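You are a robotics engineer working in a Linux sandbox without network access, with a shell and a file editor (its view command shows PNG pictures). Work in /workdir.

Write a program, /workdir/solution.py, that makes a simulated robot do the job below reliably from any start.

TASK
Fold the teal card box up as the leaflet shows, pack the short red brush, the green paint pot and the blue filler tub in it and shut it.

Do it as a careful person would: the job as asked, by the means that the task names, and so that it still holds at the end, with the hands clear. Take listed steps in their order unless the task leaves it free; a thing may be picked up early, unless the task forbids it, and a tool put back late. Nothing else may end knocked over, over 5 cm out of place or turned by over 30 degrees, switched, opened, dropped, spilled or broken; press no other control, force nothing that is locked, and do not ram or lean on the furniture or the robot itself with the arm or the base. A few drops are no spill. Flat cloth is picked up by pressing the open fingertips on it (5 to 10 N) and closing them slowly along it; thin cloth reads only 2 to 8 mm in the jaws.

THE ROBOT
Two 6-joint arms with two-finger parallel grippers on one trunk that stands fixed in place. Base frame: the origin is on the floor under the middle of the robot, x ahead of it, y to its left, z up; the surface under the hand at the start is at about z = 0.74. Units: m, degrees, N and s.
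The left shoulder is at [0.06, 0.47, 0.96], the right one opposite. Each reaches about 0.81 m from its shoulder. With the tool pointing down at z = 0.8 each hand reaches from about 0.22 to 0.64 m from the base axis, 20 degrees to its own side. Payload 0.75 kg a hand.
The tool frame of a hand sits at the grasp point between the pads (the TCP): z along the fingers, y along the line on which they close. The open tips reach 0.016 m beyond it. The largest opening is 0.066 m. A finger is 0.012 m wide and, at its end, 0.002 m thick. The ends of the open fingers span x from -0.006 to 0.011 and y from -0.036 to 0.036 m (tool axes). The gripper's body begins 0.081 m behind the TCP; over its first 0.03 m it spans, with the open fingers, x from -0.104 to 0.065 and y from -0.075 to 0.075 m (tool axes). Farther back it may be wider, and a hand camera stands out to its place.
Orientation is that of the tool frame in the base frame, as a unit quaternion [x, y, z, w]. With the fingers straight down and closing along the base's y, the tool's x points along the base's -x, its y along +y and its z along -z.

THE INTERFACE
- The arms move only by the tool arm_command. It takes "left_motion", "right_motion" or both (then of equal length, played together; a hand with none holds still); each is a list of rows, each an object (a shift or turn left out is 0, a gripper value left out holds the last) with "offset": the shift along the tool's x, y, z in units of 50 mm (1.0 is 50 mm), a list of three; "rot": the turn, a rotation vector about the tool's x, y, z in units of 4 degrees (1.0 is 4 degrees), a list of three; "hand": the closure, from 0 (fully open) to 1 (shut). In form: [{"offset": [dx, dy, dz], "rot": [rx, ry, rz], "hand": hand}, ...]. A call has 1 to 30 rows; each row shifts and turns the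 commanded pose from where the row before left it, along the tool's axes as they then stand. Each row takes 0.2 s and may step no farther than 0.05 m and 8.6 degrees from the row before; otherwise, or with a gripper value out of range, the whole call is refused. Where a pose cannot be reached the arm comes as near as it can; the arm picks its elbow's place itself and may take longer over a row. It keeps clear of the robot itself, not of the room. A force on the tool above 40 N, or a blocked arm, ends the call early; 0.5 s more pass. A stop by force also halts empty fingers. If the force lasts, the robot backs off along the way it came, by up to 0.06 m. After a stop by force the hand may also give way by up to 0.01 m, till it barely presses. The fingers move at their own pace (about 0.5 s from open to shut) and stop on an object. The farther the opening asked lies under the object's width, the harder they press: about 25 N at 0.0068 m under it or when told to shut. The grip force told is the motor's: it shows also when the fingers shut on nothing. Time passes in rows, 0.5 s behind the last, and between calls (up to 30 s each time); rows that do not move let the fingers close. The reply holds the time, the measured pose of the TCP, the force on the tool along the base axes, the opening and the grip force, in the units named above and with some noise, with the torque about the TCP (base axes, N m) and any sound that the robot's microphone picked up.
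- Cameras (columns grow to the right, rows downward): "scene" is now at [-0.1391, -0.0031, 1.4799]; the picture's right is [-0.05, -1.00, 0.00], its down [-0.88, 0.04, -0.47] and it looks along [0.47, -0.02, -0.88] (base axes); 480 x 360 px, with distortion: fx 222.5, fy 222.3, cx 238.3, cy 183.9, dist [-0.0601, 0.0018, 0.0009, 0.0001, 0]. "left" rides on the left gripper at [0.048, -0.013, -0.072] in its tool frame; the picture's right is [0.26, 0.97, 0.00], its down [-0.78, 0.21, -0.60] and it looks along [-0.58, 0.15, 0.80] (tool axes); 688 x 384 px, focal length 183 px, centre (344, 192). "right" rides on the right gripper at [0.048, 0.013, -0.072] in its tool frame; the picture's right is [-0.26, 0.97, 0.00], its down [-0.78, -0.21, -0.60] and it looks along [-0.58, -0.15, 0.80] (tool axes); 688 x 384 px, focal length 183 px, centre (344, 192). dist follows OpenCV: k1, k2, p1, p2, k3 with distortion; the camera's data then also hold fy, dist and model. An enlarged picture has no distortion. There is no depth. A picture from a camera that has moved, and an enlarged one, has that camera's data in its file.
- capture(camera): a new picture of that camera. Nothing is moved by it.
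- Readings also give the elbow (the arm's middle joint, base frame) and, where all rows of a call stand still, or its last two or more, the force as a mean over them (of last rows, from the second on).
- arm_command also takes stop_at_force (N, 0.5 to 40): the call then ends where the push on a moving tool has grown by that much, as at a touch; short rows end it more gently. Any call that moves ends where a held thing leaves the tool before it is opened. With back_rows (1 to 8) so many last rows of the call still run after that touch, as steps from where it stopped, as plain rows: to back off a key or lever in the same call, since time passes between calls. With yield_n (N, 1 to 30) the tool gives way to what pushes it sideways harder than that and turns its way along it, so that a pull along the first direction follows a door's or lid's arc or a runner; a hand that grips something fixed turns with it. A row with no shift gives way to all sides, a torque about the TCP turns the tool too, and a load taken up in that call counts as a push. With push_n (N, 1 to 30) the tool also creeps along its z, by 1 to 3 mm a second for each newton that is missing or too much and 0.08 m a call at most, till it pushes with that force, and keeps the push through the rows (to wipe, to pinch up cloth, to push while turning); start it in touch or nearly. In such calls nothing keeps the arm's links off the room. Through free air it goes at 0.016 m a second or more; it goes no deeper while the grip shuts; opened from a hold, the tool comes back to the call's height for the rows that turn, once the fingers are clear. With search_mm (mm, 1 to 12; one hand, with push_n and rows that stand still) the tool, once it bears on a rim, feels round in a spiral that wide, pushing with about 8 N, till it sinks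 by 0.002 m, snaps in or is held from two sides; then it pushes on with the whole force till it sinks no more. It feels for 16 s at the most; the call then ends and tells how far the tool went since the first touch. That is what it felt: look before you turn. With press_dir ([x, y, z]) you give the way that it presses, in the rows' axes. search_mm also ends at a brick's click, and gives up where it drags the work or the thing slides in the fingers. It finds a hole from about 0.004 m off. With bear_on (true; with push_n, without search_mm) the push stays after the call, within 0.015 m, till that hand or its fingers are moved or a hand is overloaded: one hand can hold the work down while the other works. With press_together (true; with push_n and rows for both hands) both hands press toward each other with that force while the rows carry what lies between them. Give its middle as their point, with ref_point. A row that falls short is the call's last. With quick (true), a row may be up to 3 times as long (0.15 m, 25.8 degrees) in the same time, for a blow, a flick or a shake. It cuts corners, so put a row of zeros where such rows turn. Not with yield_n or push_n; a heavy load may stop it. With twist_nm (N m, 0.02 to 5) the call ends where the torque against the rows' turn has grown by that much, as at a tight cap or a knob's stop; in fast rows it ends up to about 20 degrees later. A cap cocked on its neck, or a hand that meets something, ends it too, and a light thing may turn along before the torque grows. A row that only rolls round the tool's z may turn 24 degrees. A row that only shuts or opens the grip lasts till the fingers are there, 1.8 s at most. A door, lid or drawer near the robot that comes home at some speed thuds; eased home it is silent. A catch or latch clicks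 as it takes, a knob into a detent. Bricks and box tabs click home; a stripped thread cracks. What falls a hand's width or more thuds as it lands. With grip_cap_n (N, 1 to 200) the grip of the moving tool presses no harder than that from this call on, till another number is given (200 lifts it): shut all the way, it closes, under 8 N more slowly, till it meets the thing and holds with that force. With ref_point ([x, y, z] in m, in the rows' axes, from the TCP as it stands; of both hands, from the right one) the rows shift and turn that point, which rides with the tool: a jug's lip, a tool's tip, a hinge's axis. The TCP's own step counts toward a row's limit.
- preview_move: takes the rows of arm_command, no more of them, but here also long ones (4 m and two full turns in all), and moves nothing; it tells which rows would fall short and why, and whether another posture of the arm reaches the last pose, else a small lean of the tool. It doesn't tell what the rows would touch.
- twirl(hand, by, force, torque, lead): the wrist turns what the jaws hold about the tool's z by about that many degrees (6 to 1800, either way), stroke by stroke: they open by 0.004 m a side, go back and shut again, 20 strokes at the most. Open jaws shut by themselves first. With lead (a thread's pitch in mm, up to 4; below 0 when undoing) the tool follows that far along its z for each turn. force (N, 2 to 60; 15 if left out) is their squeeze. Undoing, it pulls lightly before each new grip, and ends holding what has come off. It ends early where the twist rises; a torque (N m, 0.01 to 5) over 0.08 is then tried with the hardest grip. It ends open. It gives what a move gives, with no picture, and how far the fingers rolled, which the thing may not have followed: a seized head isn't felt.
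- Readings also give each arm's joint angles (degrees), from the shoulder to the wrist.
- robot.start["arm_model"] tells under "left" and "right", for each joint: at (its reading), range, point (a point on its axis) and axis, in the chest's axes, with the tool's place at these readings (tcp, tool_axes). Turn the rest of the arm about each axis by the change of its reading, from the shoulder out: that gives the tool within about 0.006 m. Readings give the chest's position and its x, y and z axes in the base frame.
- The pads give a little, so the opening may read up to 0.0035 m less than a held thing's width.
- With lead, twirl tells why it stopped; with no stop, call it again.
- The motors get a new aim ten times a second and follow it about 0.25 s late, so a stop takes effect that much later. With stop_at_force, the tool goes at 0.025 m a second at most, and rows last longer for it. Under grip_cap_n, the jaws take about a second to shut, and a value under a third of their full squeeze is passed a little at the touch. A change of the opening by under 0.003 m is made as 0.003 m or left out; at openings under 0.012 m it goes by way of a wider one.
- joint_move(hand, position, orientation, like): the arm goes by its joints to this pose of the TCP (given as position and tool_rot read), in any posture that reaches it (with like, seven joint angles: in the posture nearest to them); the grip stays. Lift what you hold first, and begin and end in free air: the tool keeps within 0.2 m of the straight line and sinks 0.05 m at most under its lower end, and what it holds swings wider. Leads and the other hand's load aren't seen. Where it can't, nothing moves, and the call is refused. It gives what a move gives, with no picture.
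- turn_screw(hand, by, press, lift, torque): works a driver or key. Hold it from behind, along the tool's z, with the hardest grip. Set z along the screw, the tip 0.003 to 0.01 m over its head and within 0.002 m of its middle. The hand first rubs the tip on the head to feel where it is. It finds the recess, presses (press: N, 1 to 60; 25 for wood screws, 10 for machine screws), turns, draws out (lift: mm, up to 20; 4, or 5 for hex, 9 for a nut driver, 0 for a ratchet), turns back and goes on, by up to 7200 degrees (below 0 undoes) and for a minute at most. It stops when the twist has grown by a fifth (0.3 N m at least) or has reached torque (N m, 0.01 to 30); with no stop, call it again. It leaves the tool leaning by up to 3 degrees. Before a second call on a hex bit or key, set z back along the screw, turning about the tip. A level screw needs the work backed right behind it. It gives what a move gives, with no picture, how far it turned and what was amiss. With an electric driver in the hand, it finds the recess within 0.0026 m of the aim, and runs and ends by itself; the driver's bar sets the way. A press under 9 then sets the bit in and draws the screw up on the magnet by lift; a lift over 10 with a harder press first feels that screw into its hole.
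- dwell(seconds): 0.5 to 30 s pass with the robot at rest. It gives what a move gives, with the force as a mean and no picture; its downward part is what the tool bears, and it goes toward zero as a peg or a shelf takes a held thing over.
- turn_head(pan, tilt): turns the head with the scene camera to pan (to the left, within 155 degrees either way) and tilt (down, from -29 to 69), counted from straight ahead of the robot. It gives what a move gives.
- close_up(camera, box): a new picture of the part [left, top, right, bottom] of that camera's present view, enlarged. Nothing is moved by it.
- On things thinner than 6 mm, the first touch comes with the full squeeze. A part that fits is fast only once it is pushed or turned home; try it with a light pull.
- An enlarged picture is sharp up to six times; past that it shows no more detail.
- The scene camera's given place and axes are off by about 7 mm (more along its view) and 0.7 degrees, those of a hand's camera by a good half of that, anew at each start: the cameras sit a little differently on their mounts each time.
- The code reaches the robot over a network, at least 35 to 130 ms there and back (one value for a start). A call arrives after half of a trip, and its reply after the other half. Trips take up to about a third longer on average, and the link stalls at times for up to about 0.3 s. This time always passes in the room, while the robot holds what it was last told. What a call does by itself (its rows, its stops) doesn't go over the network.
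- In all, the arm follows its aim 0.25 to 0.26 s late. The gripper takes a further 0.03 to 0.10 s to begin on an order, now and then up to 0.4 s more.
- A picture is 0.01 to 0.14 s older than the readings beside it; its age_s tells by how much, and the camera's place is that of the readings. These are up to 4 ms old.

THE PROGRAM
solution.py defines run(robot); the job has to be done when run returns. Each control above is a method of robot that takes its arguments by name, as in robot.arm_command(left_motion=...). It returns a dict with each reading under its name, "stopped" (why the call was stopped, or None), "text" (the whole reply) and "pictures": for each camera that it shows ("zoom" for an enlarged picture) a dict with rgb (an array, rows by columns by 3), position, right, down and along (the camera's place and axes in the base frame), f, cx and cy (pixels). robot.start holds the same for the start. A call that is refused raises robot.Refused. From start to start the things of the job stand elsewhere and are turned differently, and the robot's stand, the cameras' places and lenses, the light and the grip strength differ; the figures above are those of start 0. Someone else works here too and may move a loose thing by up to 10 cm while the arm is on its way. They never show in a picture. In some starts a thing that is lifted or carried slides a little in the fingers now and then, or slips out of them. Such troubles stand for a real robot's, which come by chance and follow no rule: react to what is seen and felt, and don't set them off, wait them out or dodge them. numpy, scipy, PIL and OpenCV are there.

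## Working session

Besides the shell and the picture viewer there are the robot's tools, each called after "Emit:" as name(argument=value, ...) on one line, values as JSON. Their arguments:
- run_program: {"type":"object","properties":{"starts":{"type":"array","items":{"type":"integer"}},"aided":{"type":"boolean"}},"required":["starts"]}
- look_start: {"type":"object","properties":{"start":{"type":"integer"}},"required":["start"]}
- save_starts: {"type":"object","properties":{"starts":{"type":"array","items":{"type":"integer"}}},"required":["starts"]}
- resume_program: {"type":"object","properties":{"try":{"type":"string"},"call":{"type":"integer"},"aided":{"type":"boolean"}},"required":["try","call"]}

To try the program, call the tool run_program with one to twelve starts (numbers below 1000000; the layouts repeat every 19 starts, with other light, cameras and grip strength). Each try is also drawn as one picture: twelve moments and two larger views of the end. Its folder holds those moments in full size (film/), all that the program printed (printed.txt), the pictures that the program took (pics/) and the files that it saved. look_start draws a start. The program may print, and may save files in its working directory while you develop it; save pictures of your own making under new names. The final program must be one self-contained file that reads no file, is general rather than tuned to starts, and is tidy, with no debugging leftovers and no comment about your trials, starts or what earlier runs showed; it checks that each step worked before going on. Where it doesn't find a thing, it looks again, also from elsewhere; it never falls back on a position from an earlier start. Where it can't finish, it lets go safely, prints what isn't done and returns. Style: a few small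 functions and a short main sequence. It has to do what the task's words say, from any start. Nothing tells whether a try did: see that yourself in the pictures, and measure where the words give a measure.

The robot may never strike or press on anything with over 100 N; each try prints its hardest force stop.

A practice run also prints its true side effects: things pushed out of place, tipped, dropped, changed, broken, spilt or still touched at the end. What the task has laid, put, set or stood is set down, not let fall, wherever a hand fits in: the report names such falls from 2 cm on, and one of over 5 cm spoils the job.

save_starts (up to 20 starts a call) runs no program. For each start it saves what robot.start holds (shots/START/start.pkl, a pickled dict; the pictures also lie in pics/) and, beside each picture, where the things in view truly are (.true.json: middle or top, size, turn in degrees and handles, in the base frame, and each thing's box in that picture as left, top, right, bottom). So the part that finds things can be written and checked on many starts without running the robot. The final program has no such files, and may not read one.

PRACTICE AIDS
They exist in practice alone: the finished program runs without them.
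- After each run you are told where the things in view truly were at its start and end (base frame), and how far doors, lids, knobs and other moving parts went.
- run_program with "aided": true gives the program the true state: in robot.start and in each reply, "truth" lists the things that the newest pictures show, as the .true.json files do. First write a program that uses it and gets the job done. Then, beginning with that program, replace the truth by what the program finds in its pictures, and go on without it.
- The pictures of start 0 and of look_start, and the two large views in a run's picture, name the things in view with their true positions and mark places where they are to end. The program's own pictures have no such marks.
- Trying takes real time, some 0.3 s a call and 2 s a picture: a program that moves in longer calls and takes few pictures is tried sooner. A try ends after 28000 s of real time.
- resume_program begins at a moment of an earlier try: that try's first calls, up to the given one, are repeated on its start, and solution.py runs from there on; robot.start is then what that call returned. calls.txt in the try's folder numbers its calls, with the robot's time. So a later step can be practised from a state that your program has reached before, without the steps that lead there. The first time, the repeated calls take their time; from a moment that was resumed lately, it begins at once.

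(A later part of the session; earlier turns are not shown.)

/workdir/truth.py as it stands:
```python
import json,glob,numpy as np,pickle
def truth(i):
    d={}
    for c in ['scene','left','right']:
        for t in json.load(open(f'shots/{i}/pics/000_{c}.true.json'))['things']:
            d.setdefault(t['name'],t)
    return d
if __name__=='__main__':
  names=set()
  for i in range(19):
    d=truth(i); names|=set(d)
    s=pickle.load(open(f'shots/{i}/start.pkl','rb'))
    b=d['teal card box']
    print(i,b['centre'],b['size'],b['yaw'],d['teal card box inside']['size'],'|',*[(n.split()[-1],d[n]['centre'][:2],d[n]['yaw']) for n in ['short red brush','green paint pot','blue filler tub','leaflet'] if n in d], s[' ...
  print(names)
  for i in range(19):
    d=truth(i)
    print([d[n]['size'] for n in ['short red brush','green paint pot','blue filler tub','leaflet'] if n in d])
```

```bash
cd /workdir && cat src/f_ops.py
```

```text
# ---------------------------------------------------------------- hand movements

class Fork:
    """Poses of an open hand astride a crease, given by one fingertip in the crease's frame."""

    def __init__(self, H, camera, tilt=0, finger=1):
        self.H, self.tilt, self.finger = H, tilt, finger
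        self.outer = np.sign(H[:3, 1] @ camera)

    def at(self, x, z, lean, gap, fx=0, fz=0):
        tip = np.array([0, self.finger * self.outer * gap / 2, 0])
        floor = (2 + (gap + 2) * (self.finger < 0)) * sin(lean) + 5 * sin(self.tilt) - 0.4
        hand = pose((x, 0, max(z, floor)), turn(Y, lean) @ turn(X, -self.outer * self.tilt)) @ aim(0, -Z, self.outer * X)
        return Step(self.H @ hand @ pose(-tip), gap, self.H[:3, :3] @ (fx, 0, fz), tip)

    def on_edge(self, length, angle, lean, gap, inward=0, along=0, overlap=0):
        """The fingertip at the edge of a panel bent by an angle, or past the edge by an overlap."""
        R = turn(-Y, angle)
        x, _, z = R @ (length, 0, -CARD / 2) - turn(-Y, max(angle, 90 - lean)) @ X * overlap
        fx, _, fz = R @ (-inward, 0, along)
        return self.at(x, z, lean, gap, fx, fz)

    def angle_of(self, arm):
        x, _, z = apply(inv(self.H) @ arm.T, (0, self.finger * self.outer * arm.gap / 2, 0))
        return heading((x, z)) + np.degrees(CARD / 2 / np.hypot(x, z))


class Holder:
    """A hand that pins the box to the table."""

    def __init__(self, arm, T, force):
        self.arm, self.T, self.force = arm, T, force
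        if force:
            arm.follow([Step(P) for P in line(arm.goal, T, 5)] + [self.step(share) for share in np.linspace(0, 1, 5)])

    def step(self, share=1):
        return Step(self.T, None, -share * self.force * Z)

    def against(self, arm, steps):
        """Hold against the other hand's sideways push while it takes its steps."""
        def counter(step):
            push = -0.7 * step.force * [1, 1, 0]
            lever = (apply(step.T, step.at) - self.T[:3, 3]) * [1, 1, 0]
            return Step(self.T, None, push - self.force * Z, twist=np.cross(lever, push))
        play({arm: steps, self.arm: [counter(step) for step in steps]})

    def drag(self, shift):
        path = line(self.T, pose(shift) @ self.T, 10)
        self.T, pull = path[-1], 0.45 * self.force * unit(shift)
        self.arm.follow([Step(T, None, pull - self.force * Z) for T in path + path[-1:] * 2] + [self.step()] * 2)

    def leave(self):
        self.arm.follow([self.step(share) for share in (0.6, 0.3, 0)] + [Step(raised(self.T, h)) for h in (3, 10, 25)])


class Job:
    def pin(self, arm, u, v, tilt, force=22, gap=40):
        lean = (0, -arm.side * sin(tilt), -cos(tilt))
        T = self.box.T @ aim((u, v, CARD + 5 * sin(tilt)), lean, arm.side * X)
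        arm.travel(raised(T, 20), gap)
        return Holder(arm, T, force)

    def grip_wall(self, arm, name, camera, inset=0, radius=26, along=0, tilt=0):
        x, _, z = turn(-Y, self.box.angle[name]) @ (radius, 0, inset)
        T = Fork(self.box.crease(name) @ pose(along * Y), camera, tilt).at(x, z, 0, 0).T
        arm.travel(raised(T, 62 - radius), 30)
        arm.follow([Step(P) for P in line(arm.goal, T, 10)] + [Step(T, 0)] * 3)
        self.rep('gripped', arm, name)  #dev
        return Holder(arm, T, 0)

    def grip_front(self, arm):
        holder = self.grip_wall(arm, 'front wall', -X, 3.3, 20)
        holder.force = 8
        return holder

    def let_go(self, holder):
        arm = holder.arm
        arm.follow([holder.step(0)] + [Step(holder.T, 30)] * 3 + [Step(holder.T @ pose(-h * Z)) for h in (10, 25, 45)])

    def slide(self, holder, to):
        T = to @ inv(self.box.T) @ holder.T
        holder.arm.follow([holder.step(0)] + [Step(P) for P in line(holder.T, T, 12, 3)] + [Step(T)] * 2)
        holder.T, self.box.T = T, to

    def break_in(self, holder, arm, fork, name, length, push, top=32, lean=8, gap=62):
        """Lift a flat panel a little by friction: the fingertip pushes on its edge and carries it up."""
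        clear = length + 5
        arm.travel(fork.at(clear, 25, lean, gap).T, gap)
        arm.follow([fork.at(clear, z, lean, gap, 0, -down) for z, down in keyed((20, 0), (4, 4, 0), (1, 0, 1), (2, 0, 3))])
        holder.against(arm, [fork.at(x, 0, lean, gap, -inward, -down) for x, inward, down in
                             keyed((clear, 0, 3), (4, length, 5, 3), (4, length, push, 1))])
        self.rep('touch', arm, name)  #dev
        lift = 250 / length
        holder.against(arm, [fork.on_edge(length, angle, lean, gap, push * inward, lift * along) for angle, inward, along in
                             keyed((2, 1, 0.6), (5, 16, 1, 1), (4, top, 0.9, 0.6), (5, top, 0.9, 0.6))])
        self.rep('up', arm, name)  #dev
        holder.against(arm, [fork.on_edge(r, top, lean, gap, push * inward) for r, inward in
                             keyed((length, 0.5), (2, length + 2, 0), (2, clear / cos(top) + 2, 0))])
        self.rep('off', arm, name)  #dev

    def get_under(self, holder, arm, fork, length, lean, gap, push):
        """Bring the fingertip down beside a panel that stands a little off the table, and push it under the edge."""
        arm.go(fork.at(length + 7, 6, lean, gap).T, gap=gap, step=8)
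        holder.against(arm, [fork.at(x, 0, lean, gap, -inward, -down) for x, inward, down in
                             keyed((length + 7, 0, 1), (2, length + 6, 0, 2), (4, length - 3, push, 1))])

    def sweep(self, holder, arm, fork, name, length, top, overlap=12, lean=20, hold=10):
        """Fold a panel over with a fingertip behind it, and hold it there while the crease sets."""
        self.get_under(holder, arm, fork, length, 8, 60, 6)
        self.rep('under', arm, name)  #dev
        path = keyed((12, 8, 60, 7, 2, 6), (4, 30, 8, 60, 4, 4, overlap), (4, 55, 10, 50, 2, 4, overlap),
                     (5, 85, 14, 36, 0, 4.5, overlap), (10, top, lean, 24, 0, 6, overlap))
        holder.against(arm, [fork.on_edge(length, *key) for key in path])
        self.rep(f'top {fork.angle_of(arm):.0f}', arm, name)  #dev
        more = np.clip(top - fork.angle_of(arm), -8, 15)
        holder.against(arm, [fork.on_edge(length, top + more, lean, 24, 0, 6, overlap)] * 2)
        self.rep(f'top {fork.angle_of(arm):.0f}', arm, name)  #dev
        self.snap('top')  #dev
        self.robot.dwell(seconds=hold)
        self.rep('held', arm, name)  #dev
        holder.against(arm, [fork.on_edge(length, a, lean, 24, 0, along, overlap) for a, along in keyed((top, 5), (7, 0.55 * top, 0))])
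        self.rep('rest', arm, name)  #dev
        self.box.angle[name] = 0.665 * (top - 11)

    def slip_under(self, grip, arm, fork, length, tipping):
        """Tip the box by the wall that is gripped, and put a fingertip under the edge that rises."""
        level = self.box.T
        arm.travel(fork.at(length + 14, 3, 40, 62).T, 62)
        self.slide(grip, level @ tipping)
        self.rep('tipped', grip.arm)  #dev
        self.snap('tipped', (0, 60, 20), 70)  #dev
        arm.follow([fork.at(x, 3, 40, 62) for x in np.linspace(length + 14, length - 8, 6)])
        self.slide(grip, level)
        self.rep('under', arm)  #dev
        self.snap('under', (0, 60, 20), 70)  #dev

    def stand_up(self, holder, arm, fork, name, length, hold, top=90, rest=38):
        """Raise a wall by the far edge of the panels that hang on it, pushing lightly so that they stay straight."""
        rows, lift = int(length / 25) + 2, 250 / length
        path = keyed((700 / length, 40, 1, 0.5 * lift, 12), (rows, 25, 40, 0.7 * lift, lift, 12),
                     (rows, 50, 40, 0, 0.7 * lift, 12), (rows + 3, top, 25, 0, lift, 24))
        for part in (path[:rows + 1], path[rows + 1:2 * rows + 1], path[2 * rows + 1:]):
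            holder.against(arm, [fork.on_edge(length, angle, lean, 62, *rest) for angle, lean, *rest in part])
            self.rep('stand', arm)  #dev
        self.snap('stand', (0, 0, 60), 80)  #dev
        self.robot.dwell(seconds=hold)
        self.rep('held', arm)  #dev
        holder.against(arm, [fork.on_edge(length, angle, 25, 62, 0, along, overlap) for angle, along, overlap in
                             keyed((top, lift, 24), (rows, rest, 0, 10), (3, rest, 0, -12), (2, rest + 4, 0, -25))])
        self.rep('rest', arm)  #dev
        self.box.angle[name] = 42

    def carry_by_wall(self, arm, name, camera, to):
        grip = self.grip_wall(arm, name, camera)
        self.slide(grip, to)
        self.let_go(grip)

    def fold_ear(self, holder, arm, name, radius, top=143):
        """Push an ear round its upright crease with one fingertip, low down so that its wall stays upright."""
        fork = Fork(self.box.crease(PANELS[name][0]), arm.side * Y, 15)
        hinge = apply(self.box.crease(name), (0, 0, 0)) * [1, 1, 0] + (TABLE + 11) * Z
        inward, forward = -fork.H[:3, 0], self.box.crease(name)[:3, 0]
        hand = fork.at(0, 0, 4, 0).T[:3, :3]
        finger = np.array([(a * (5 + 0.3 * s), b * fork.outer * (2 + 0.38 * s), -s)
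                           for a in (1, -1) for b in (0, 1) for s in (0, 28)]) @ hand.T

        def behind(angle, gap, clear, force):
            along, normal = forward * cos(angle) + inward * sin(angle), inward * cos(angle) - forward * sin(angle)
            tip = hinge + min(radius, radius + 0.47 * angle) * along - normal * ((finger @ normal).max() + CARD / 2 + clear)
            at = fork.outer * gap / 2 * Y
            return Step(pose(tip, hand) @ pose(-at), gap, force * normal, at)
        arm.travel(behind(-55, 62, 2, 0).T, 62)
        arm.follow([behind(*key) for key in keyed((-55, 62, 2, 0), (5, -10, 62, 0, 0.5), (6, 40, 44, 0, 1.2))])
        self.rep('40', arm, name, PANELS[name][0])  #dev
        arm.follow([behind(*key) for key in keyed((40, 44, 0, 1.2), (6, 90, 30, 0, 1), (7, top, 24, 0, 1.5))])
        self.rep('top', arm, name, PANELS[name][0])  #dev
        self.snap('ear')  #dev
        self.robot.dwell(seconds=7)
        self.rep('held', arm, name, PANELS[name][0])  #dev
        arm.follow([behind(*key) for key in keyed((top, 24, 0, 1), (7, 75, 24, 3, 0))])
        arm.go(raised(arm.goal, 45))
        self.rep('rest', arm, name, PANELS[name][0])  #dev
        self.box.angle[name] = 0.665 * (top - 11)

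    def roll_front(self, holder, arm):
        """Stand the front wall up and roll its inner wall over the ears, one finger leading and one backing the wall."""
        fork = Fork(self.box.crease('front wall'), -X, finger=-1)

        def behind(r, angle, gap, force):
            R = turn(-Y, angle)
            (x, _, z), (fx, _, fz) = R @ (r, 0, -CARD / 2 - 2), R @ Z * force
            return fork.at(x, z, 20, gap, fx, fz)

        def rolled(bend, lean, force):
            R = turn(-Y, 90 + bend)
            x, _, z = 45.3 * Z + turn(-Y, min(bend / 2, 70)) @ Z * 6.7 + R @ (36, 0, -CARD / 2 - 2 * max(cos(bend), 0))
            gap = (2 - x) / cos(lean) if bend >= 90 else 60 - bend * 0.2
            fx, _, fz = R @ Z * force
            return fork.at(x, z, lean, gap, fx * (bend < 90), fz)
        arm.go(raised(arm.goal, 30), fork.at(88, 115, 20, 30).T, fork.at(88, 56, 20, 30).T, gap=30)
        holder.against(arm, [behind(*key) for key in keyed((92, 38, 30, 0), (4, 88, 55, 40, 0.5), (7, 88, 90, 60, 2.5))])
        self.rep('upright', arm)  #dev
        self.snap('upright')  #dev
        holder.against(arm, [rolled(*key) for key in keyed((0, 20, 4), (7, 45, 20, 6), (7, 90, 20, 5), (7, 135, 6, 5))[1:]])
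        self.rep('roll 135', arm, *FRONT)  #dev

        def closing(x, z, lean, down=0, shut=False):
            gap = (1.6 - x) * cos(lean) - (47 - z) * sin(lean)
            step = fork.at(x, z, lean, gap, 0, -down)
            step.gap = 0 if shut else gap
            return step
        holder.against(arm, [closing(*key) for key in keyed((-35, 17, 6, 5), (5, -29, 6, -11, 6), (2, -27, 6, -11, 6))[1:]])
        self.rep('low', arm, *FRONT)  #dev
        holder.against(arm, [closing(*key) for key in keyed((-27, 6, -11, 6), (4, -17, 6, -7, 4), (4, -7, 6, 2, 4))[1:]]
                       + [closing(-7, 6, 2, 4, True)] * 3)
        self.rep('squeezed', arm, *FRONT)  #dev
        for _ in range(3):
            if arm.gap > 9.5:
                arm.follow([closing(-7, 6, 4, 4, True)] * 8)
                self.rep('squeezed', arm, *FRONT)  #dev
        for a, b in ((0, -5), (-5, -10), (-10, -15), (-15, -20), (-20, 0)):
            arm.follow([closing(-7, 6, lean, 12, True) for lean in np.linspace(a, b, 4)])
            self.rep(f'lean {b}', arm, *FRONT)  #dev
        self.box.angle.update({'front wall': 90, 'wall top': 90, 'inner wall': 90})

    def astride(self, arm, wall, lid, reach, u, down=0, squeeze=0):
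        """One fingertip on the lid, u from its middle, and the other lower down beside the wing on that side."""
        out, tilt = -arm.side, (-4 if arm.side > 0 else np.interp(wall + lid, (90, 155), (50, 38)))
        top = self.box.T @ pose((0, -86.5, CARD / 2), turn(X, 180 - wall)) @ pose(45 * Y, turn(X, -lid))
        slant, lean = turn(X, wall + lid + tilt - 180), turn(Y, out * 22)
        R = lean @ slant if arm.side > 0 else slant @ lean
        hand = pose((out * u, reach, CARD / 2 + 5 * abs(slant[1, 2])), R) @ aim(0, -Z, X) @ pose(out * 33 * Y)
        return Step(top @ hand, 66, top[:3, :3] @ (-out * squeeze, 0, -down), out * 33 * Y * np.sign(squeeze - 0.1))

    def shut(self, holder):
        L, R = self.L, self.R
        start = self.box.angle['back wall'] - 12
        first = self.astride(R, start, 0, 190, 52)
        R.travel(first.T, 66, height=150)
        holder.against(R, [self.astride(R, *key) for key in keyed((start, 0, 190, 52, 0), (3, start, 0, 150, 52, 0),
                                                                  (5, 60, 0, 145, 52, 0.5), (6, 90, 0, 130, 52, 1.5))])
        self.rep('upright', R)  #dev
        holder.against(R, [self.astride(R, 90, *key) for key in keyed((0, 130, 52, 1.5), (7, 34, 100, 52, 2.5))])
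        self.rep('34', R)  #dev
        self.let_go(holder)
        self.box.T = self.box.T if DRY else true_box(self.robot.truth, self.robot.fresh).T  #dev
        ready = self.astride(L, 90, 31, 100, 54).T
        L.go(pose((0, 90, 20)) @ L.goal)
        L.travel(pose((0, 160, 60)) @ ready, 66, height=200)
        L.go(pose((0, -5, 60)) @ ready, ready)
        self.rep('beside', L)  #dev
        self.snap('beside', (0, 0, 60), 80)  #dev

        def both(*keys):
            play({arm: [self.astride(arm, 90, lid, 100, *rest) for lid, *rest in keyed(*keys)] for arm in (L, R)})
        both((34, 53, 1, 0), (2, 35, 44, 1, 0), (8, 38, 18, 1, 11), (1, 38, 18, 1, 11))
        self.rep('squeezed', R)  #dev
        self.rep('squeezed', L)  #dev
        self.snap('squeezed', (0, 0, 60), 80)  #dev
        if not DRY and true_box(self.robot.truth).angle['near wing'] < 85: return  #dev
        self.box.T = self.box.T if DRY else true_box(self.robot.truth, self.robot.fresh).T  #dev
        both((38, 18, 1, 11), (6, 62, 18, 2, 9))
        self.rep('64', R)  #dev
        self.rep('64', L)  #dev
        both((62, 18, 2, 9), (4, 64, 36, 2, 0))
        self.rep('in', R)  #dev
        self.snap('in', (0, 0, 60), 80)  #dev
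        self.box.T = self.box.T if DRY else true_box(self.robot.truth, self.robot.fresh).T  #dev
        L.go(pose((-10, 0, 70)) @ L.goal, pose((-10, 160, 90)) @ L.goal)

        def press(*keys):
            R.follow([self.astride(R, 90, lid, 100, *rest) for lid, *rest in keyed(*keys)])
        for a, b in ((64, 74), (74, 80), (80, 90)):
            press((a, 36, 4), (3, b, 36, 4))
            self.rep(f'lid {b}', R)  #dev
        self.robot.dwell(seconds=8)
        self.rep('held', R)  #dev
        press((90, 36, 4), (3, 90, 38, 0), (4, 82, 42, 0))
        self.rep('eased', R)  #dev
        R.go(pose((0, -60, 60)) @ R.goal)
        self.rep('free', R)  #dev
        for _ in range(2):  #dev
            self.robot.dwell(seconds=15)  #dev
            self.snap('later', (0, 0, 40), 60)  #dev
            self.rep('later', R)  #dev


FRONT = ('front wall', 'wall top', 'inner wall', 'far front ear', 'near front ear', 'far side', 'near side')
```

```bash
cd /workdir && cat src/x_dev.py; cat mk; cat exp/common.py; cat dry.py
```

```text
# ================= dev helpers
import pickle, base64, zlib
np.set_printoptions(precision=1,suppress=True,linewidth=200)
OUT=[]
def print(*a): OUT.append(' '.join(f'{x:.1f}' if isinstance(x,float) else str(x) for x in a)+'\n')
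class Rec:
    def __init__(s,robot): s.r=robot; s.start=robot.start; s.Refused=robot.Refused; s.log=[]; s.truth={t['name']:t for t in robot.start.get('truth',[])}; s.fresh=list(s.truth); s.n=0; s.tag=''; s.time=0
    def __getattr__(s,f):
        def g(**k):
            r=getattr(s.r,f)(**k); s.n+=1; s.time=r.get('time_s',s.time)
            if r.get('truth'): s.truth.update({t['name']:t for t in r['truth']}); s.fresh=[t['name'] for t in r['truth']]
            d={a:b for a,b in r.items() if a!='pictures'}; d['pictures']={c:{a:b for a,b in p.items() if a!='rgb'} for c,p in r.get('pictures',{}).items()}; d['tag']=s.tag
            s.log.append((s.n,f,k,d))
            if r.get('stopped'): print('STOPPED',s.n,r['stopped'])
            extra=[l for l in r.get('text','').split('\n') if l and not l.startswith(('left_','right_','time_s','chest','head pan')) and 'joints allow' not in l and 'stops so far' not in l]
            if extra and f not in('capture','close_up'): print('TEXT',s.n,' '.join(extra)[:300])
            return r
        return g
TRUE={n:'teal card box '+n.replace('far','left').replace('near','right').replace('wing','lid wing').replace('flap','lid flap') for n in list(PANELS)[1:]}
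SHORT=dict(zip(list(PANELS)[1:],'F T I B L FL fS fF fB fW nS nF nB nW'.split()))
MARKS={'side':((86.5,0),(109.1,0)),'front ear':((109.8,83.4),(109,112)),'back ear':((109.8,-83),(109,-108.5)),'wing':((81.8,-213.3),(99.3,-216)),'front wall':((0,86.6),(0,109.5)),'wall top':((0,131.8),(0,135.3)),'inner wall':((0,138.5),(0,160.7)),'back wall':((0,-86.5),(0,-109.1)),'lid':((0,-131.4),(0,-213))}
def true_box(truth,fresh=None,flat=True):
    b=Box(np.eye(4)); P=[[0,0,1.4]]; Q=[truth['teal card box']['centre']]
    for n,t in TRUE.items():
        if t in truth: b.angle[n]=truth[t]['now']
    if fresh and TRUE['back wall'] not in fresh and TRUE['lid'] in fresh:
        t=truth['teal card box']; p=apply(inv(on_table(*np.array(t['centre'][:2])*1000,t['yaw']+180)),np.array(truth[TRUE['lid']]['centre'])*1000); b.angle['back wall']=heading((-86.5-p[1],p[2]-1.4))-0.65*b.angle['lid']
    for n,t in TRUE.items():
        m=MARKS.get(n.replace('far ','').replace('near ',''))
        if m and t in (fresh or truth) and ('wing' not in n or b.angle['back wall']<1) and all(TRUE[p] in (fresh or truth) for p in [PANELS[n][0]] if p!='base'):
            for (u,v),key in zip(m,('pivot','centre')): P.append(apply(b.panel(n),(u*(-1 if 'near' in n else 1),v,1.4))); Q.append(truth[t][key])
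    P,Q=np.array(P),np.array(Q)*1000
    if len(P)<4:
        t=truth['teal card box']; b.T=on_table(Q[0,0],Q[0,1],t['yaw']+180); return b
    U,_,V=np.linalg.svd((Q-Q.mean(0)).T@(P-P.mean(0))); R=U@np.diag([1,1,np.linalg.det(U@V)])@V
    b.T=pose(Q.mean(0)-R@P.mean(0),R)
    if flat: b.T=on_table(b.T[0,3],b.T[1,3],heading(R[:,0]))
    return b
def est_force(a):
    qc=a.solve(a.command,a.q)[0]; sag,play=a.slack(a.q); F,p,ax=a.chain(a.q); w=1/(play*STIFFNESS)
    return np.linalg.lstsq(np.cross(ax,F[:3,3]-p)/1000*w[:,None],STIFFNESS*(qc+sag-a.q-play*a.lead)*w,rcond=None)[0]
class Dev(Job):
    def __init__(s,robot):
        s.robot=Rec(robot)
        if RESUME:
            st=pickle.loads(zlib.decompress(base64.b64decode(RESUME))); s.robot.n=st['n']; s.robot.truth={**st['truth'],**s.robot.truth}; s.stage=st['stage']
            s.L,s.R=Arm.__new__(Arm),Arm.__new__(Arm)
            for a,k in ((s.L,'L'),(s.R,'R')): a.__dict__.update(st[k]); a.robot=s.robot
            s.scene=Picture.__new__(Picture); s.scene.__dict__.update(st['scene']); s.look()
        else: s.L=Arm(s.robot,'left'); s.R=Arm(s.robot,'right'); s.stage=None
    def mark(s,stage):
        s.robot.dwell(seconds=0.5); s.stage=stage
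        st=dict(n=s.robot.n,truth=s.robot.truth,stage=stage,scene={k:getattr(s.scene,k) for k in ('T','f','c','k')},**{k:{x:y for x,y in a.__dict__.items() if x!='robot'} for a,k in ((s.L,'L'),(s.R,'R'))})
        pickle.dump(st,open(f'ck_{stage}.pkl','wb')); print('== MARK',stage,'call',s.robot.n,'t',s.robot.time)
    def held(s,arm,force): h=Holder(arm,arm.goal,0); h.force=force; return h
    def look(s): s.box=true_box(s.robot.truth,s.robot.fresh); return s.box
    def state(s,*ks):
        b=true_box(s.robot.truth,s.robot.fresh,False)
        return f"box {b.T[:3,3]-[0,0,TABLE]} {rotvec(b.T[:3,:3])} "+' '.join(f"{SHORT[n]}={a:.0f}"+('' if TRUE[n] in s.robot.fresh else '?') for n,a in b.angle.items() if (n in ks if ks else abs(a)>1))
    def rep(s,tag,a,*ks): print(f'[{s.robot.n}]',tag,s.state(*ks),'| gap',a.gap,'grip',float(a.grip),'err',s.box.T[:3,:3].T@difference(a.goal,a.T)[:3],'F',s.box.T[:3,:3].T@est_force(a))
    def snap(s,tag,P=(0,0,20),w=50):
        s.robot.tag=tag; u,v=s.scene.pixel(apply(s.box.T,P))
        s.robot.close_up(camera='scene',box=[int(u-w),int(v-w*.75),int(u+w),int(v+w*.75)]); 0
    def setup(s):
        for a,y in ((s.L,420),(s.R,-480)): a.jump(aim([300,y,950],-Z,Y))
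        s.robot.turn_head(pan=0,tilt=58)
        s.scene=Picture(s.robot.capture(camera='scene')['pictures']['scene']); B=s.look().T
        for a,sg in ((s.R,-1),(s.L,1)):
            for i,(p,tilt,yaw) in enumerate([((0,30*sg,60),(0,0),0),((40,30*sg,90),(20,0),70),((0,50*sg,90),(25,-20),-70),((0,20*sg,90),(10,20),0)]):
                T=B@pose(p,turn([-sg*tilt[0],tilt[1],0],1)@turn(Z,yaw)@aim([0,0,0],-Z,Y)[:3,:3])
                a.travel(T,66)
                if i==0 and not DRY: a.find_mount()
                if not DRY: a.calibrate(B)
            print(a.error)
            a.stand_by()
DRY=False
def run(robot):
    d=Dev(robot); robot_=robot
    try: experiment(d)
    except Exception:
        import traceback; print(traceback.format_exc()[-900:])
    finally:
        pickle.dump((d.robot.start,d.robot.log),open('log.pkl','wb'))
        open('out.txt','w').write(''.join(OUT))
#!/usr/bin/env python3
import sys,glob,base64,zlib,pickle,py_compile
s=''.join(open(f).read() for f in sorted(glob.glob('/workdir/src/*.py')))+open('/workdir/exp/common.py').read()+open(f'/workdir/exp/{sys.argv[1]}.py').read()
r=None
if len(sys.argv)>2:
    f=sorted(glob.glob(f'/workdir/runs/{sys.argv[2]}*/ck_{sys.argv[3]}.pkl'))[-1]; b=open(f,'rb').read(); r=base64.b64encode(zlib.compress(b)).decode(); print(f.split('/')[-2],'call',pickle.loads(b)['n'])
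open('/workdir/solution.py','w').write(s+f'\nRESUME={r!r}\n'); py_compile.compile('/workdir/solution.py',doraise=True)
def item(d,name): t=d.robot.truth[name]; return np.array(t['centre'][:2])*1000,t['yaw']
def move_item(d,name,to):
    L=d.L; p,yaw=item(d,name); G=aim((*p,TABLE+10),-Z,Y); P=aim((*to,TABLE+10.5),-Z,Y)
    L.travel(raised(G,45),66); L.go(G,step=12); L.follow([Step(G,0)]*4); d.rep('grip',L,'-')
    L.travel(raised(P,10),height=50); L.go(P,step=4); L.follow([Step(P,66)]*3); L.go(raised(P,60)); print(item(d,name))
#!/usr/bin/env python3
"""dry.py start [-v]: kinematic run of solution.py with clearance checks per call"""
import sys,pickle,numpy as np
from scipy.spatial import cKDTree
from scipy.spatial.transform import Rotation
import solution as S
from truth import truth
def cube(x,y,s,d=8):
    g=[np.linspace(a,b,max(2,int((b-a)/d)+1)) for a,b in (x,y,s)]; P=np.stack(np.meshgrid(*g,indexing='ij'),-1)
    m=np.ones(P.shape[:3],bool); m[1:-1,1:-1,1:-1]=0; return P[m]*[1,1,-1]
def body(side): return np.vstack([cube((-25,25),(-75,75),(97,125)),cube((15,63),(-25-13*side,25-13*side),(72,115)),cube((-107,0),(-25,25),(122,170)),cube((-30,30),(-35,35),(125,240))])
BODY={1:body(1),-1:body(-1)}
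def fingers(gap):
    P=[]
    for s in np.arange(0,97,4.):
        w=min(5+.3*s,25); t=min(2+.38*s,30)
        for x in np.linspace(-w,w,5):
            for y in (0,t): P+=[(x,gap/2+y,-s),(x,-gap/2-y,-s)]
    return np.array(P)
def box_cloud(box):
    out={}
    for n,(_,_,_,o) in S.PANELS.items():
        o=np.array(o,np.float32); g=np.stack(np.meshgrid(np.arange(o[:,0].min(),o[:,0].max(),5),np.arange(o[:,1].min(),o[:,1].max(),5)),-1).reshape(-1,2)
        g=np.array([p for p in g if S.cv2.pointPolygonTest(o,(float(p[0]),float(p[1])),False)>=0]+[a+(b-a)*t for a,b in zip(o,np.roll(o,1,0)) for t in np.linspace(0,1,20)])
        out[n]=np.c_[g,np.full(len(g),1.4)]
    return out
CLOUD=box_cloud(None)
class Fake:
    Refused=RuntimeError
    def __init__(s,n):
        s.start=pickle.load(open(f'shots/{n}/start.pkl','rb')); s.start['truth']=list(truth(n).values()); s.steps=[]; s.t=0; s.arms={}; s.gap={'left':66,'right':66}; s.n=0
    def reply(s):
        r={'stopped':None,'time_s':s.t,'text':''}
        for n,a in s.arms.items():
            T=a.chain(a.aimed)[0]@S.inv(S.TIP)
            r.update({n+'_position':T[:3,3]/1000,n+'_tool_rot':Rotation.from_matrix(T[:3,:3]).as_quat(),n+'_joint angles':np.insert(a.aimed,2,0),n+'_finger_gap':s.gap[n]/1000,n+'_contact_force':[0,0,0],n+'_grip_force':0})
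        return r
    def arm_command(s,**k):
        s.t+=0.7+0.2*max(len(v) for a,v in k.items() if a.endswith('motion'))
        if s.steps:
            W={}
            def low(k,v,info=''):
                if k not in W or v<W[k][0]: W[k]=(v,info)
            box=DEV[0].box; cl={n:S.apply(box.panel(n),P) for n,P in CLOUD.items()}; names=np.concatenate([[n]*len(P) for n,P in cl.items()]); tree=cKDTree(np.vstack(list(cl.values())))
            for a,T,gap,q in s.steps:
                if gap is not None: s.gap[a.name]=gap
                B=S.apply(T,BODY[a.side]); F=S.apply(T,fingers(s.gap[a.name])); o=s.arms['left' if a.name=='right' else 'right']; O=S.apply(o.goal,np.vstack([BODY[o.side],fingers(s.gap[o.name])])); A=np.vstack([B,F])
                low('hands',cKDTree(O).query(A)[0].min()); low('platform',np.maximum(A[:,0]-175,A[:,2]-833).min()); low('table',B[:,2].min()-740)
                dd,ii=tree.query(B); low('body-box',dd.min(),names[ii[dd.argmin()]])
                low('reach',600-np.linalg.norm(T[:3,3]-216*T[:3,2]-[60,470*a.side,960])); low('J5',min(q[4],126-q[4])); low('J46',175-max(abs(q[3]),abs(q[5]))); low('maxx',600-A[A[:,2]<900,0].max(initial=0))
            lim=dict(hands=30,platform=12,table=15,reach=25,J5=20,J46=8,maxx=60); lim['body-box']=10
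            bad={k:v for k,v in W.items() if v[0]<lim[k] or '-v' in sys.argv}
            import inspect
            if bad: S.print('  !!',a.name,'/'.join(f'{f.function}:{f.lineno}' for f in inspect.stack()[3:7] if f.function not in("follow","against","experiment",'run','<module>')),' '.join(f'{k}={v[0]:.0f}{v[1]}' for k,v in bad.items()),'q',q.round())
        s.steps=[]; return s.reply()
    def joint_move(s,**k): s.t+=2; return s.reply()
    def turn_head(s,**k): return s.reply()
    def dwell(s,seconds): s.t+=seconds; return s.reply()
    def capture(s,camera): return {'pictures':{camera:s.start['pictures'][camera]}}
    def close_up(s,camera,box): return {'pictures':{'zoom':s.start['pictures'][camera]}}
_as=getattr(S.Job,'astride',None)
def astride(d,arm,wall,lid,*a):
    if d.box.angle['lid']<90 or True: d.box.angle.update({'back wall':max(wall,41),'lid':lid,'far wing':60,'near wing':60,'flap':100})
    return _as(d,arm,wall,lid,*a)
S.Job.astride=astride
DEV=[]; fake=Fake(int(sys.argv[1])); S.DRY=True; S.RESUME=None
old=S.Arm.command_for
def cf(a,step):
    r=old(a,step); fake.steps.append((a,step.T,step.gap,a.aimed)); return r
S.Arm.command_for=cf
di=S.Dev.__init__
def init(d,robot): di(d,robot); fake.arms={'left':d.L,'right':d.R}; DEV.append(d); d.box=S.true_box(d.robot.truth)
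S.Dev.__init__=init; S.Dev.look=lambda d:d.box; S.Dev.rep=lambda *a:None; S.Dev.snap=lambda *a,**k:None; S.Dev.mark=lambda d,st:S.print('== mark',st,'t',fake.t)
d=S.Dev(fake)
try: S.experiment(d)
except Exception:
    import traceback; S.print(traceback.format_exc()[-700:])
print(''.join(S.OUT),'time',round(fake.t))
```

```bash
cd /workdir && ls exp runs && for f in f6 f9 f10 f13; do echo "#### $f"; cat exp/$f.py; done
```

```text
exp:
common.py
e1.py
e10.py
e11.py
e12.py
e13.py
e2.py
e3.py
e4.py
e5.py
e6.py
e7.py
e8.py
e9.py
f1.py
f10.py
f11.py
f12.py
f13.py
f2.py
f3.py
f4.py
f5.py
f6.py
f7.py
f8.py
f9.py
p1.py
t.py

runs:
002_start0
003_start14
004_start10
004_start11
005_start0
006_start0
007_start0
008_start1
008_start15
008_start9
009_start0
010_start17
011_start0
012_start0
013_start0
014_start0
015_start0
016_start5
017_start0
018_start0
019_start0
020_start0
021_start0
022_start0
023_start0
024_start0
025_start0
026_start0
027_start0
028_start0
029_start0
030_start0
031_start0
032_start0
033_start0
034_start0
035_start0
036_start0
037_start0
038_start0
039_start0
040_start0
041_start0
042_start0
043_start0
#### f6
def wall(d,name,u,v,hold):
    L,R=d.L,d.R
    d.look(); h=d.pin(L,u,hold,33,gap=58); d.look(); d.rep('pinned',L,'-')
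    fork=lambda tilt=8:Fork(d.look().crease(name)@pose((0,v*(1 if 'far' in name else -1),0)),-Y,tilt)
    d.break_in(h,R,fork(),name,45.2,15,58); d.snap('broken'); R.picture()
    d.sweep(h,R,fork(16 if 'far' in name else 8),name,45.2,151); R.picture(); R.go(raised(R.goal,40)); h.leave(); L.stand_by()
def experiment(d):
    L,R=d.L,d.R
    if DRY: d.setup(); d.box.T=on_table(337,-27,8)
    h=d.pin(R,0,-40,20,12,50); h.drag(on_table(322,-70)[:3,3]-d.look().T[:3,3]); h.leave(); R.stand_by(); d.rep('dragged',R,'-')
    if DRY: d.box.T=on_table(322,-70,8)
    wall(d,'far side',-15,-60,-5); d.look(); d.carry_by_wall(R,'far side',-Y,on_table(380,-70,-6)); R.stand_by()
    wall(d,'near side',25,0,55); d.look(); d.carry_by_wall(R,'near side',-Y,on_table(355,-25,0)); d.mark('sides')
    d.look(); h=d.pin(R,0,-66,28,20); d.rep('pinned',R)
    for n in ('far front ear','near front ear'): d.look(); d.fold_ear(h,L,n,46)
    d.break_in(h,L,Fork(d.look().crease('front wall'),-X),'front wall',97,8,75); d.rep('broken',L); d.look(); d.mark('front')
    d.roll_front(h,L); L.follow([Step(L.goal,30)]*4); d.rep('open',L); L.follow([Step(L.goal,60)]*3); L.go(raised(L.goal,50)); h.leave(); R.stand_by(); d.snap('end'); d.mark('rolled')
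#### f9
def experiment(d):
    L,R=d.L,d.R
    if DRY: d.setup(); d.box.T=on_table(355,-25,0); d.box.angle.update({'far side':90,'near side':90})
    d.look(); h=d.pin(R,0,-66,28,20); d.rep('pinned',R)
    for n in ('far front ear','near front ear'): d.look(); d.fold_ear(h,L,n,46)
    h.leave(); d.look(); fork=Fork(d.box.crease('front wall'),-X); L.travel(fork.at(111,40,40,62).T,62)
    g=d.grip_wall(R,'near side',-Y); d.slip_under(g,L,fork,97,about((100,0,0),Y,9)); d.let_go(g); d.rep('let go',L)
    h=d.pin(R,0,-66,28,20); d.rep('pinned',L)
    d.stand_up(h,L,fork,'front wall',97,3); d.rep('broken',L); d.look(); d.mark('front')
    if d.box.angle['front wall']<30: return
    d.roll_front(h,L); L.follow([Step(L.goal,30)]*4); d.rep('open',L); L.follow([Step(L.goal,60)]*3); L.go(raised(L.goal,50)); h.leave(); R.stand_by(); d.snap('end'); d.mark('rolled')
#### f10
def experiment(d):
    L,R=d.L,d.R
    h=d.held(R,20)
    d.roll_front(h,L); d.snap('sq',(0,70,20)); h.leave(); R.jump(R.goal); d.rep('free',R)
    if d.look().angle['wall top']<78: return
    g=Holder(L,L.goal,8)
    for n in ('far back ear','near back ear'): d.look(); d.fold_ear(g,R,n,40)
    d.look(); d.slide(g,on_table(340,85)); d.let_go(g); L.jump(L.goal); R.stand_by(); d.snap('ears'); d.rep('slid',L); d.mark('backears')
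#### f13
def wing(d,h,name,tilt):
    R=d.R
    fork=lambda tilt:Fork(d.look().crease(name)@pose((0,-50*(1 if 'far' in name else -1),0)),-Y,tilt)
    d.break_in(h,R,fork(8),name,36.7,15,36)
    d.sweep(h,R,fork(tilt),name,36.7,92,10,14,hold=4); R.go(raised(R.goal,40))
def pack(d,name,u,v,z):
    L=d.L; p,yaw=item(d,name); yaw=(yaw+90)%180-90 if 'brush' in name else 0
    G=aim((*p,TABLE+z),-Z,turn(Z,yaw)@Y); P=d.box.T@aim((u,v,z+CARD+0.5),-Z,Y)
    L.travel(raised(G,45),66,height=70); L.go(G,step=12); L.follow([Step(G,0)]*4); d.rep('grip',L,'-'); w=L.gap
    L.travel(raised(P,8),height=z+56); L.go(P,step=4); L.follow([Step(P,min(66,w+14))]*3); L.go(raised(P,60)); print(item(d,name))
def experiment(d):
    L,R=d.L,d.R
    if DRY: d.setup(); d.box.T=on_table(340,80,0); d.box.angle.update({n:90 for n in d.box.angle if 'side' in n or 'ear ' in n[4:] or n.endswith('ear') or n in FRONT})
    if d.stage!='packed':
        d.look(); h=d.pin(L,0,-198,31,gap=58); d.rep('pinned',L); wing(d,h,"far wing",16); R.stand_by()
        h.force=12; h.drag(on_table(372,85)[:3,3]-d.look().T[:3,3]); h.leave(); d.rep('dragged',L)
        if DRY: d.box.T=on_table(372,85)
        d.look(); h=d.pin(L,13,-198,31,gap=58); wing(d,h,'near wing',8); h.leave(); R.stand_by(); d.rep('wings',L); d.snap('wings',(0,-200,20))
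        d.look(); h=d.pin(L,13,-178,30,gap=58); fork=Fork(d.look().crease('flap'),-X)
        d.break_in(h,R,fork,'flap',36.5,15,36); d.sweep(h,R,fork,'flap',36.5,166,10); R.go(raised(R.goal,40)); h.leave(); R.stand_by(); d.snap('flap',(0,-200,20))
        d.look(); g=d.grip_front(L); d.slide(g,on_table(345,10)); d.rep('slid',L); d.look()
        fork=Fork(d.box.crease('back wall'),-X)
        d.slip_under(g,R,fork,210,about((0,88,0),-X,4.5)); d.stand_up(g,R,fork,'back wall',210,8,98,55); R.stand_by(); d.let_go(g); d.look()
        pack(d,'short red brush',0,-42,4); pack(d,'blue filler tub',36,16,8); pack(d,'green paint pot',-36,16,8); L.stand_by()
        d.snap('packed',(0,-50,50),80); d.mark('packed')
    d.look(); d.rep('back',L); g=d.grip_wall(L,'far side',-Y,0,30,46,-30); d.slide(g,on_table(345,-15)); g.force=8
    d.shut(g); d.snap('end',(0,0,40),60)
```

```bash
cd /workdir && cat o v tv.py truth.py ev4.py; ls pics | head -50
```

```text
#!/bin/bash
cat $(ls -d runs/${1}* | tail -1)/out.txt | sed -E 's/ (F|fS|fF|nS|nF|fB|nB)=(89|90|88)\??//g; s/ T=8[01]\?? I=(98|99|100)\??//' | cut -c1-190
#!/usr/bin/env python3
# v run cols scale callnumbers/tags...
import sys,glob,os,pickle,cv2,numpy as np
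def pictures(run):
    st,log=pickle.load(open(run+'/log.pkl','rb'))
    fs=sorted([f for f in glob.glob(run+'/pics/*.png') if not os.path.basename(f).startswith('000')],key=lambda f:int(os.path.basename(f).split('_')[0]))
    ls=[l for l in log if l[1] in('capture','close_up')]
    return list(zip(ls,fs[len(fs)-len(ls):]))
def find(r): return sorted(glob.glob('runs/*'))[-1] if r=='last' else sorted(glob.glob(f'runs/{r}*'))[-1]
if __name__=='__main__':
    run=find(sys.argv[1]); cols,scale=int(sys.argv[2]),float(sys.argv[3]); sel=sys.argv[4:]; T=[]
    for (n,f,k,d),fn in pictures(run):
        cam='z' if f=='close_up' else k['camera'][0]
        if any(s in(str(n),d['tag'],d['tag']+':'+cam,cam,'all') for s in sel):
            i=cv2.imread(fn); i=cv2.resize(i,None,fx=scale,fy=scale,interpolation=cv2.INTER_AREA)
            for c,w in((0,3),((0,255,255),1)): cv2.putText(i,f"{n} {d['tag']}",(4,16),0,.5,c,w)
            T.append(i)
    h,w=max(i.shape[0] for i in T),max(i.shape[1] for i in T); T=[np.pad(i,((0,h-i.shape[0]),(0,w-i.shape[1]),(0,0))) for i in T]
    while len(T)%cols: T.append(T[0]*0)
    cv2.imwrite('pics/m.png',np.vstack([np.hstack(T[i:i+cols]) for i in range(0,len(T),cols)])); print(run,len(T))
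import sys,pickle,glob,json,cv2,time,numpy as np,importlib.machinery
exec(''.join(open(f).read() for f in sorted(glob.glob('/workdir/src/*.py'))).replace('def print(*a)','def print_(*a)'))
v=importlib.machinery.SourceFileLoader('v','v').load_module()
def shots(run):
    st,log=pickle.load(open(v.find(run)+'/log.pkl','rb')); truth={t['name']:t for t in st.get('truth',[])}; T={}
    for n,f,k,d in log:
        fresh=[t['name'] for t in d.get('truth',[])]; truth.update({t['name']:t for t in d.get('truth',[])}); T[n]=(dict(truth),fresh)
    for (n,f,k,d),fn in v.pictures(v.find(run)):
        data=dict(list(d['pictures'].values())[0]); data['rgb']=cv2.imread(fn)[...,::-1]
        yield n,f,k['camera'],d.get('tag',''),data,T[n]
def draw(pic,box,data,name='pics/m.png',s=2):
    im=cv2.resize(np.ascontiguousarray(data['rgb'][...,::-1]),None,fx=s,fy=s,interpolation=cv2.INTER_CUBIC); e=box.edges(pic.T[:3,3]); ok,f,n=teal_ends(pic,pic.T,e,2)
    for p,o in zip(pic.pixel(e[0]),ok): cv2.circle(im,tuple(((p+.5)*s).astype(int).tolist()),1,(0,0,255) if o else (0,255,255),-1)
    if name: cv2.imwrite(name,im)
    return im
import json,glob,numpy as np,pickle
def truth(i):
    d={}
    for c in ['scene','left','right']:
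        for t in json.load(open(f'shots/{i}/pics/000_{c}.true.json'))['things']:
            d.setdefault(t['name'],t)
    return d
if __name__=='__main__':
  names=set()
  for i in range(19):
    d=truth(i); names|=set(d)
    s=pickle.load(open(f'shots/{i}/start.pkl','rb'))
    b=d['teal card box']
    print(i,b['centre'],b['size'],b['yaw'],d['teal card box inside']['size'],'|',*[(n.split()[-1],d[n]['centre'][:2],d[n]['yaw']) for n in ['short red brush','green paint pot','blue filler tub','leaflet'] if n in d], s['head pan, tilt'], s['chest position'])
  print(names)
  for i in range(19):
    d=truth(i)
    print([d[n]['size'] for n in ['short red brush','green paint pot','blue filler tub','leaflet'] if n in d])
exec(open('tv.py').read())
from truth import truth
N={'red brush':'short red brush','blue tub':'blue filler tub','green pot':'green paint pot'}
for i in range(59):
    st=pickle.load(open(f'shots/{i}/start.pkl','rb')); tr=truth(i); data=st['pictures']['scene']; pic=Picture(data); B=true_box(tr)
    t=time.time(); b=Box(on_table(380,-100)); ok=locate_box(pic,b,300,range(-180,180,4)); d=difference(B.T,b.T)[[0,1,5]]
    fit=locate_camera(pic,pic.T,B,(8,5,3,2,2))
    if fit: pic.T=fit[0]
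    o=[]
    for th in things():
        T=th.find(pic,(400,150),260); q=tr[N[th.name]]
        o.append('NONE' if T is None else f"{(T[:2,3]-np.array(q['centre'][:2])*1000).round()}"+(f" {(heading(T[:3,0])-q['yaw']+90)%180-90:.0f}" if 'brush' in th.name else ''))
    print(i,i%19,ok,d.round(),bool(fit),np.round(table_edges(pic)),*o,f'{time.time()-t:.1f}')
all.png
leaf.png
leaf2.png
m.png
m_left.png
m_right.png
rect.png
rect_raw.png
top19.png
```

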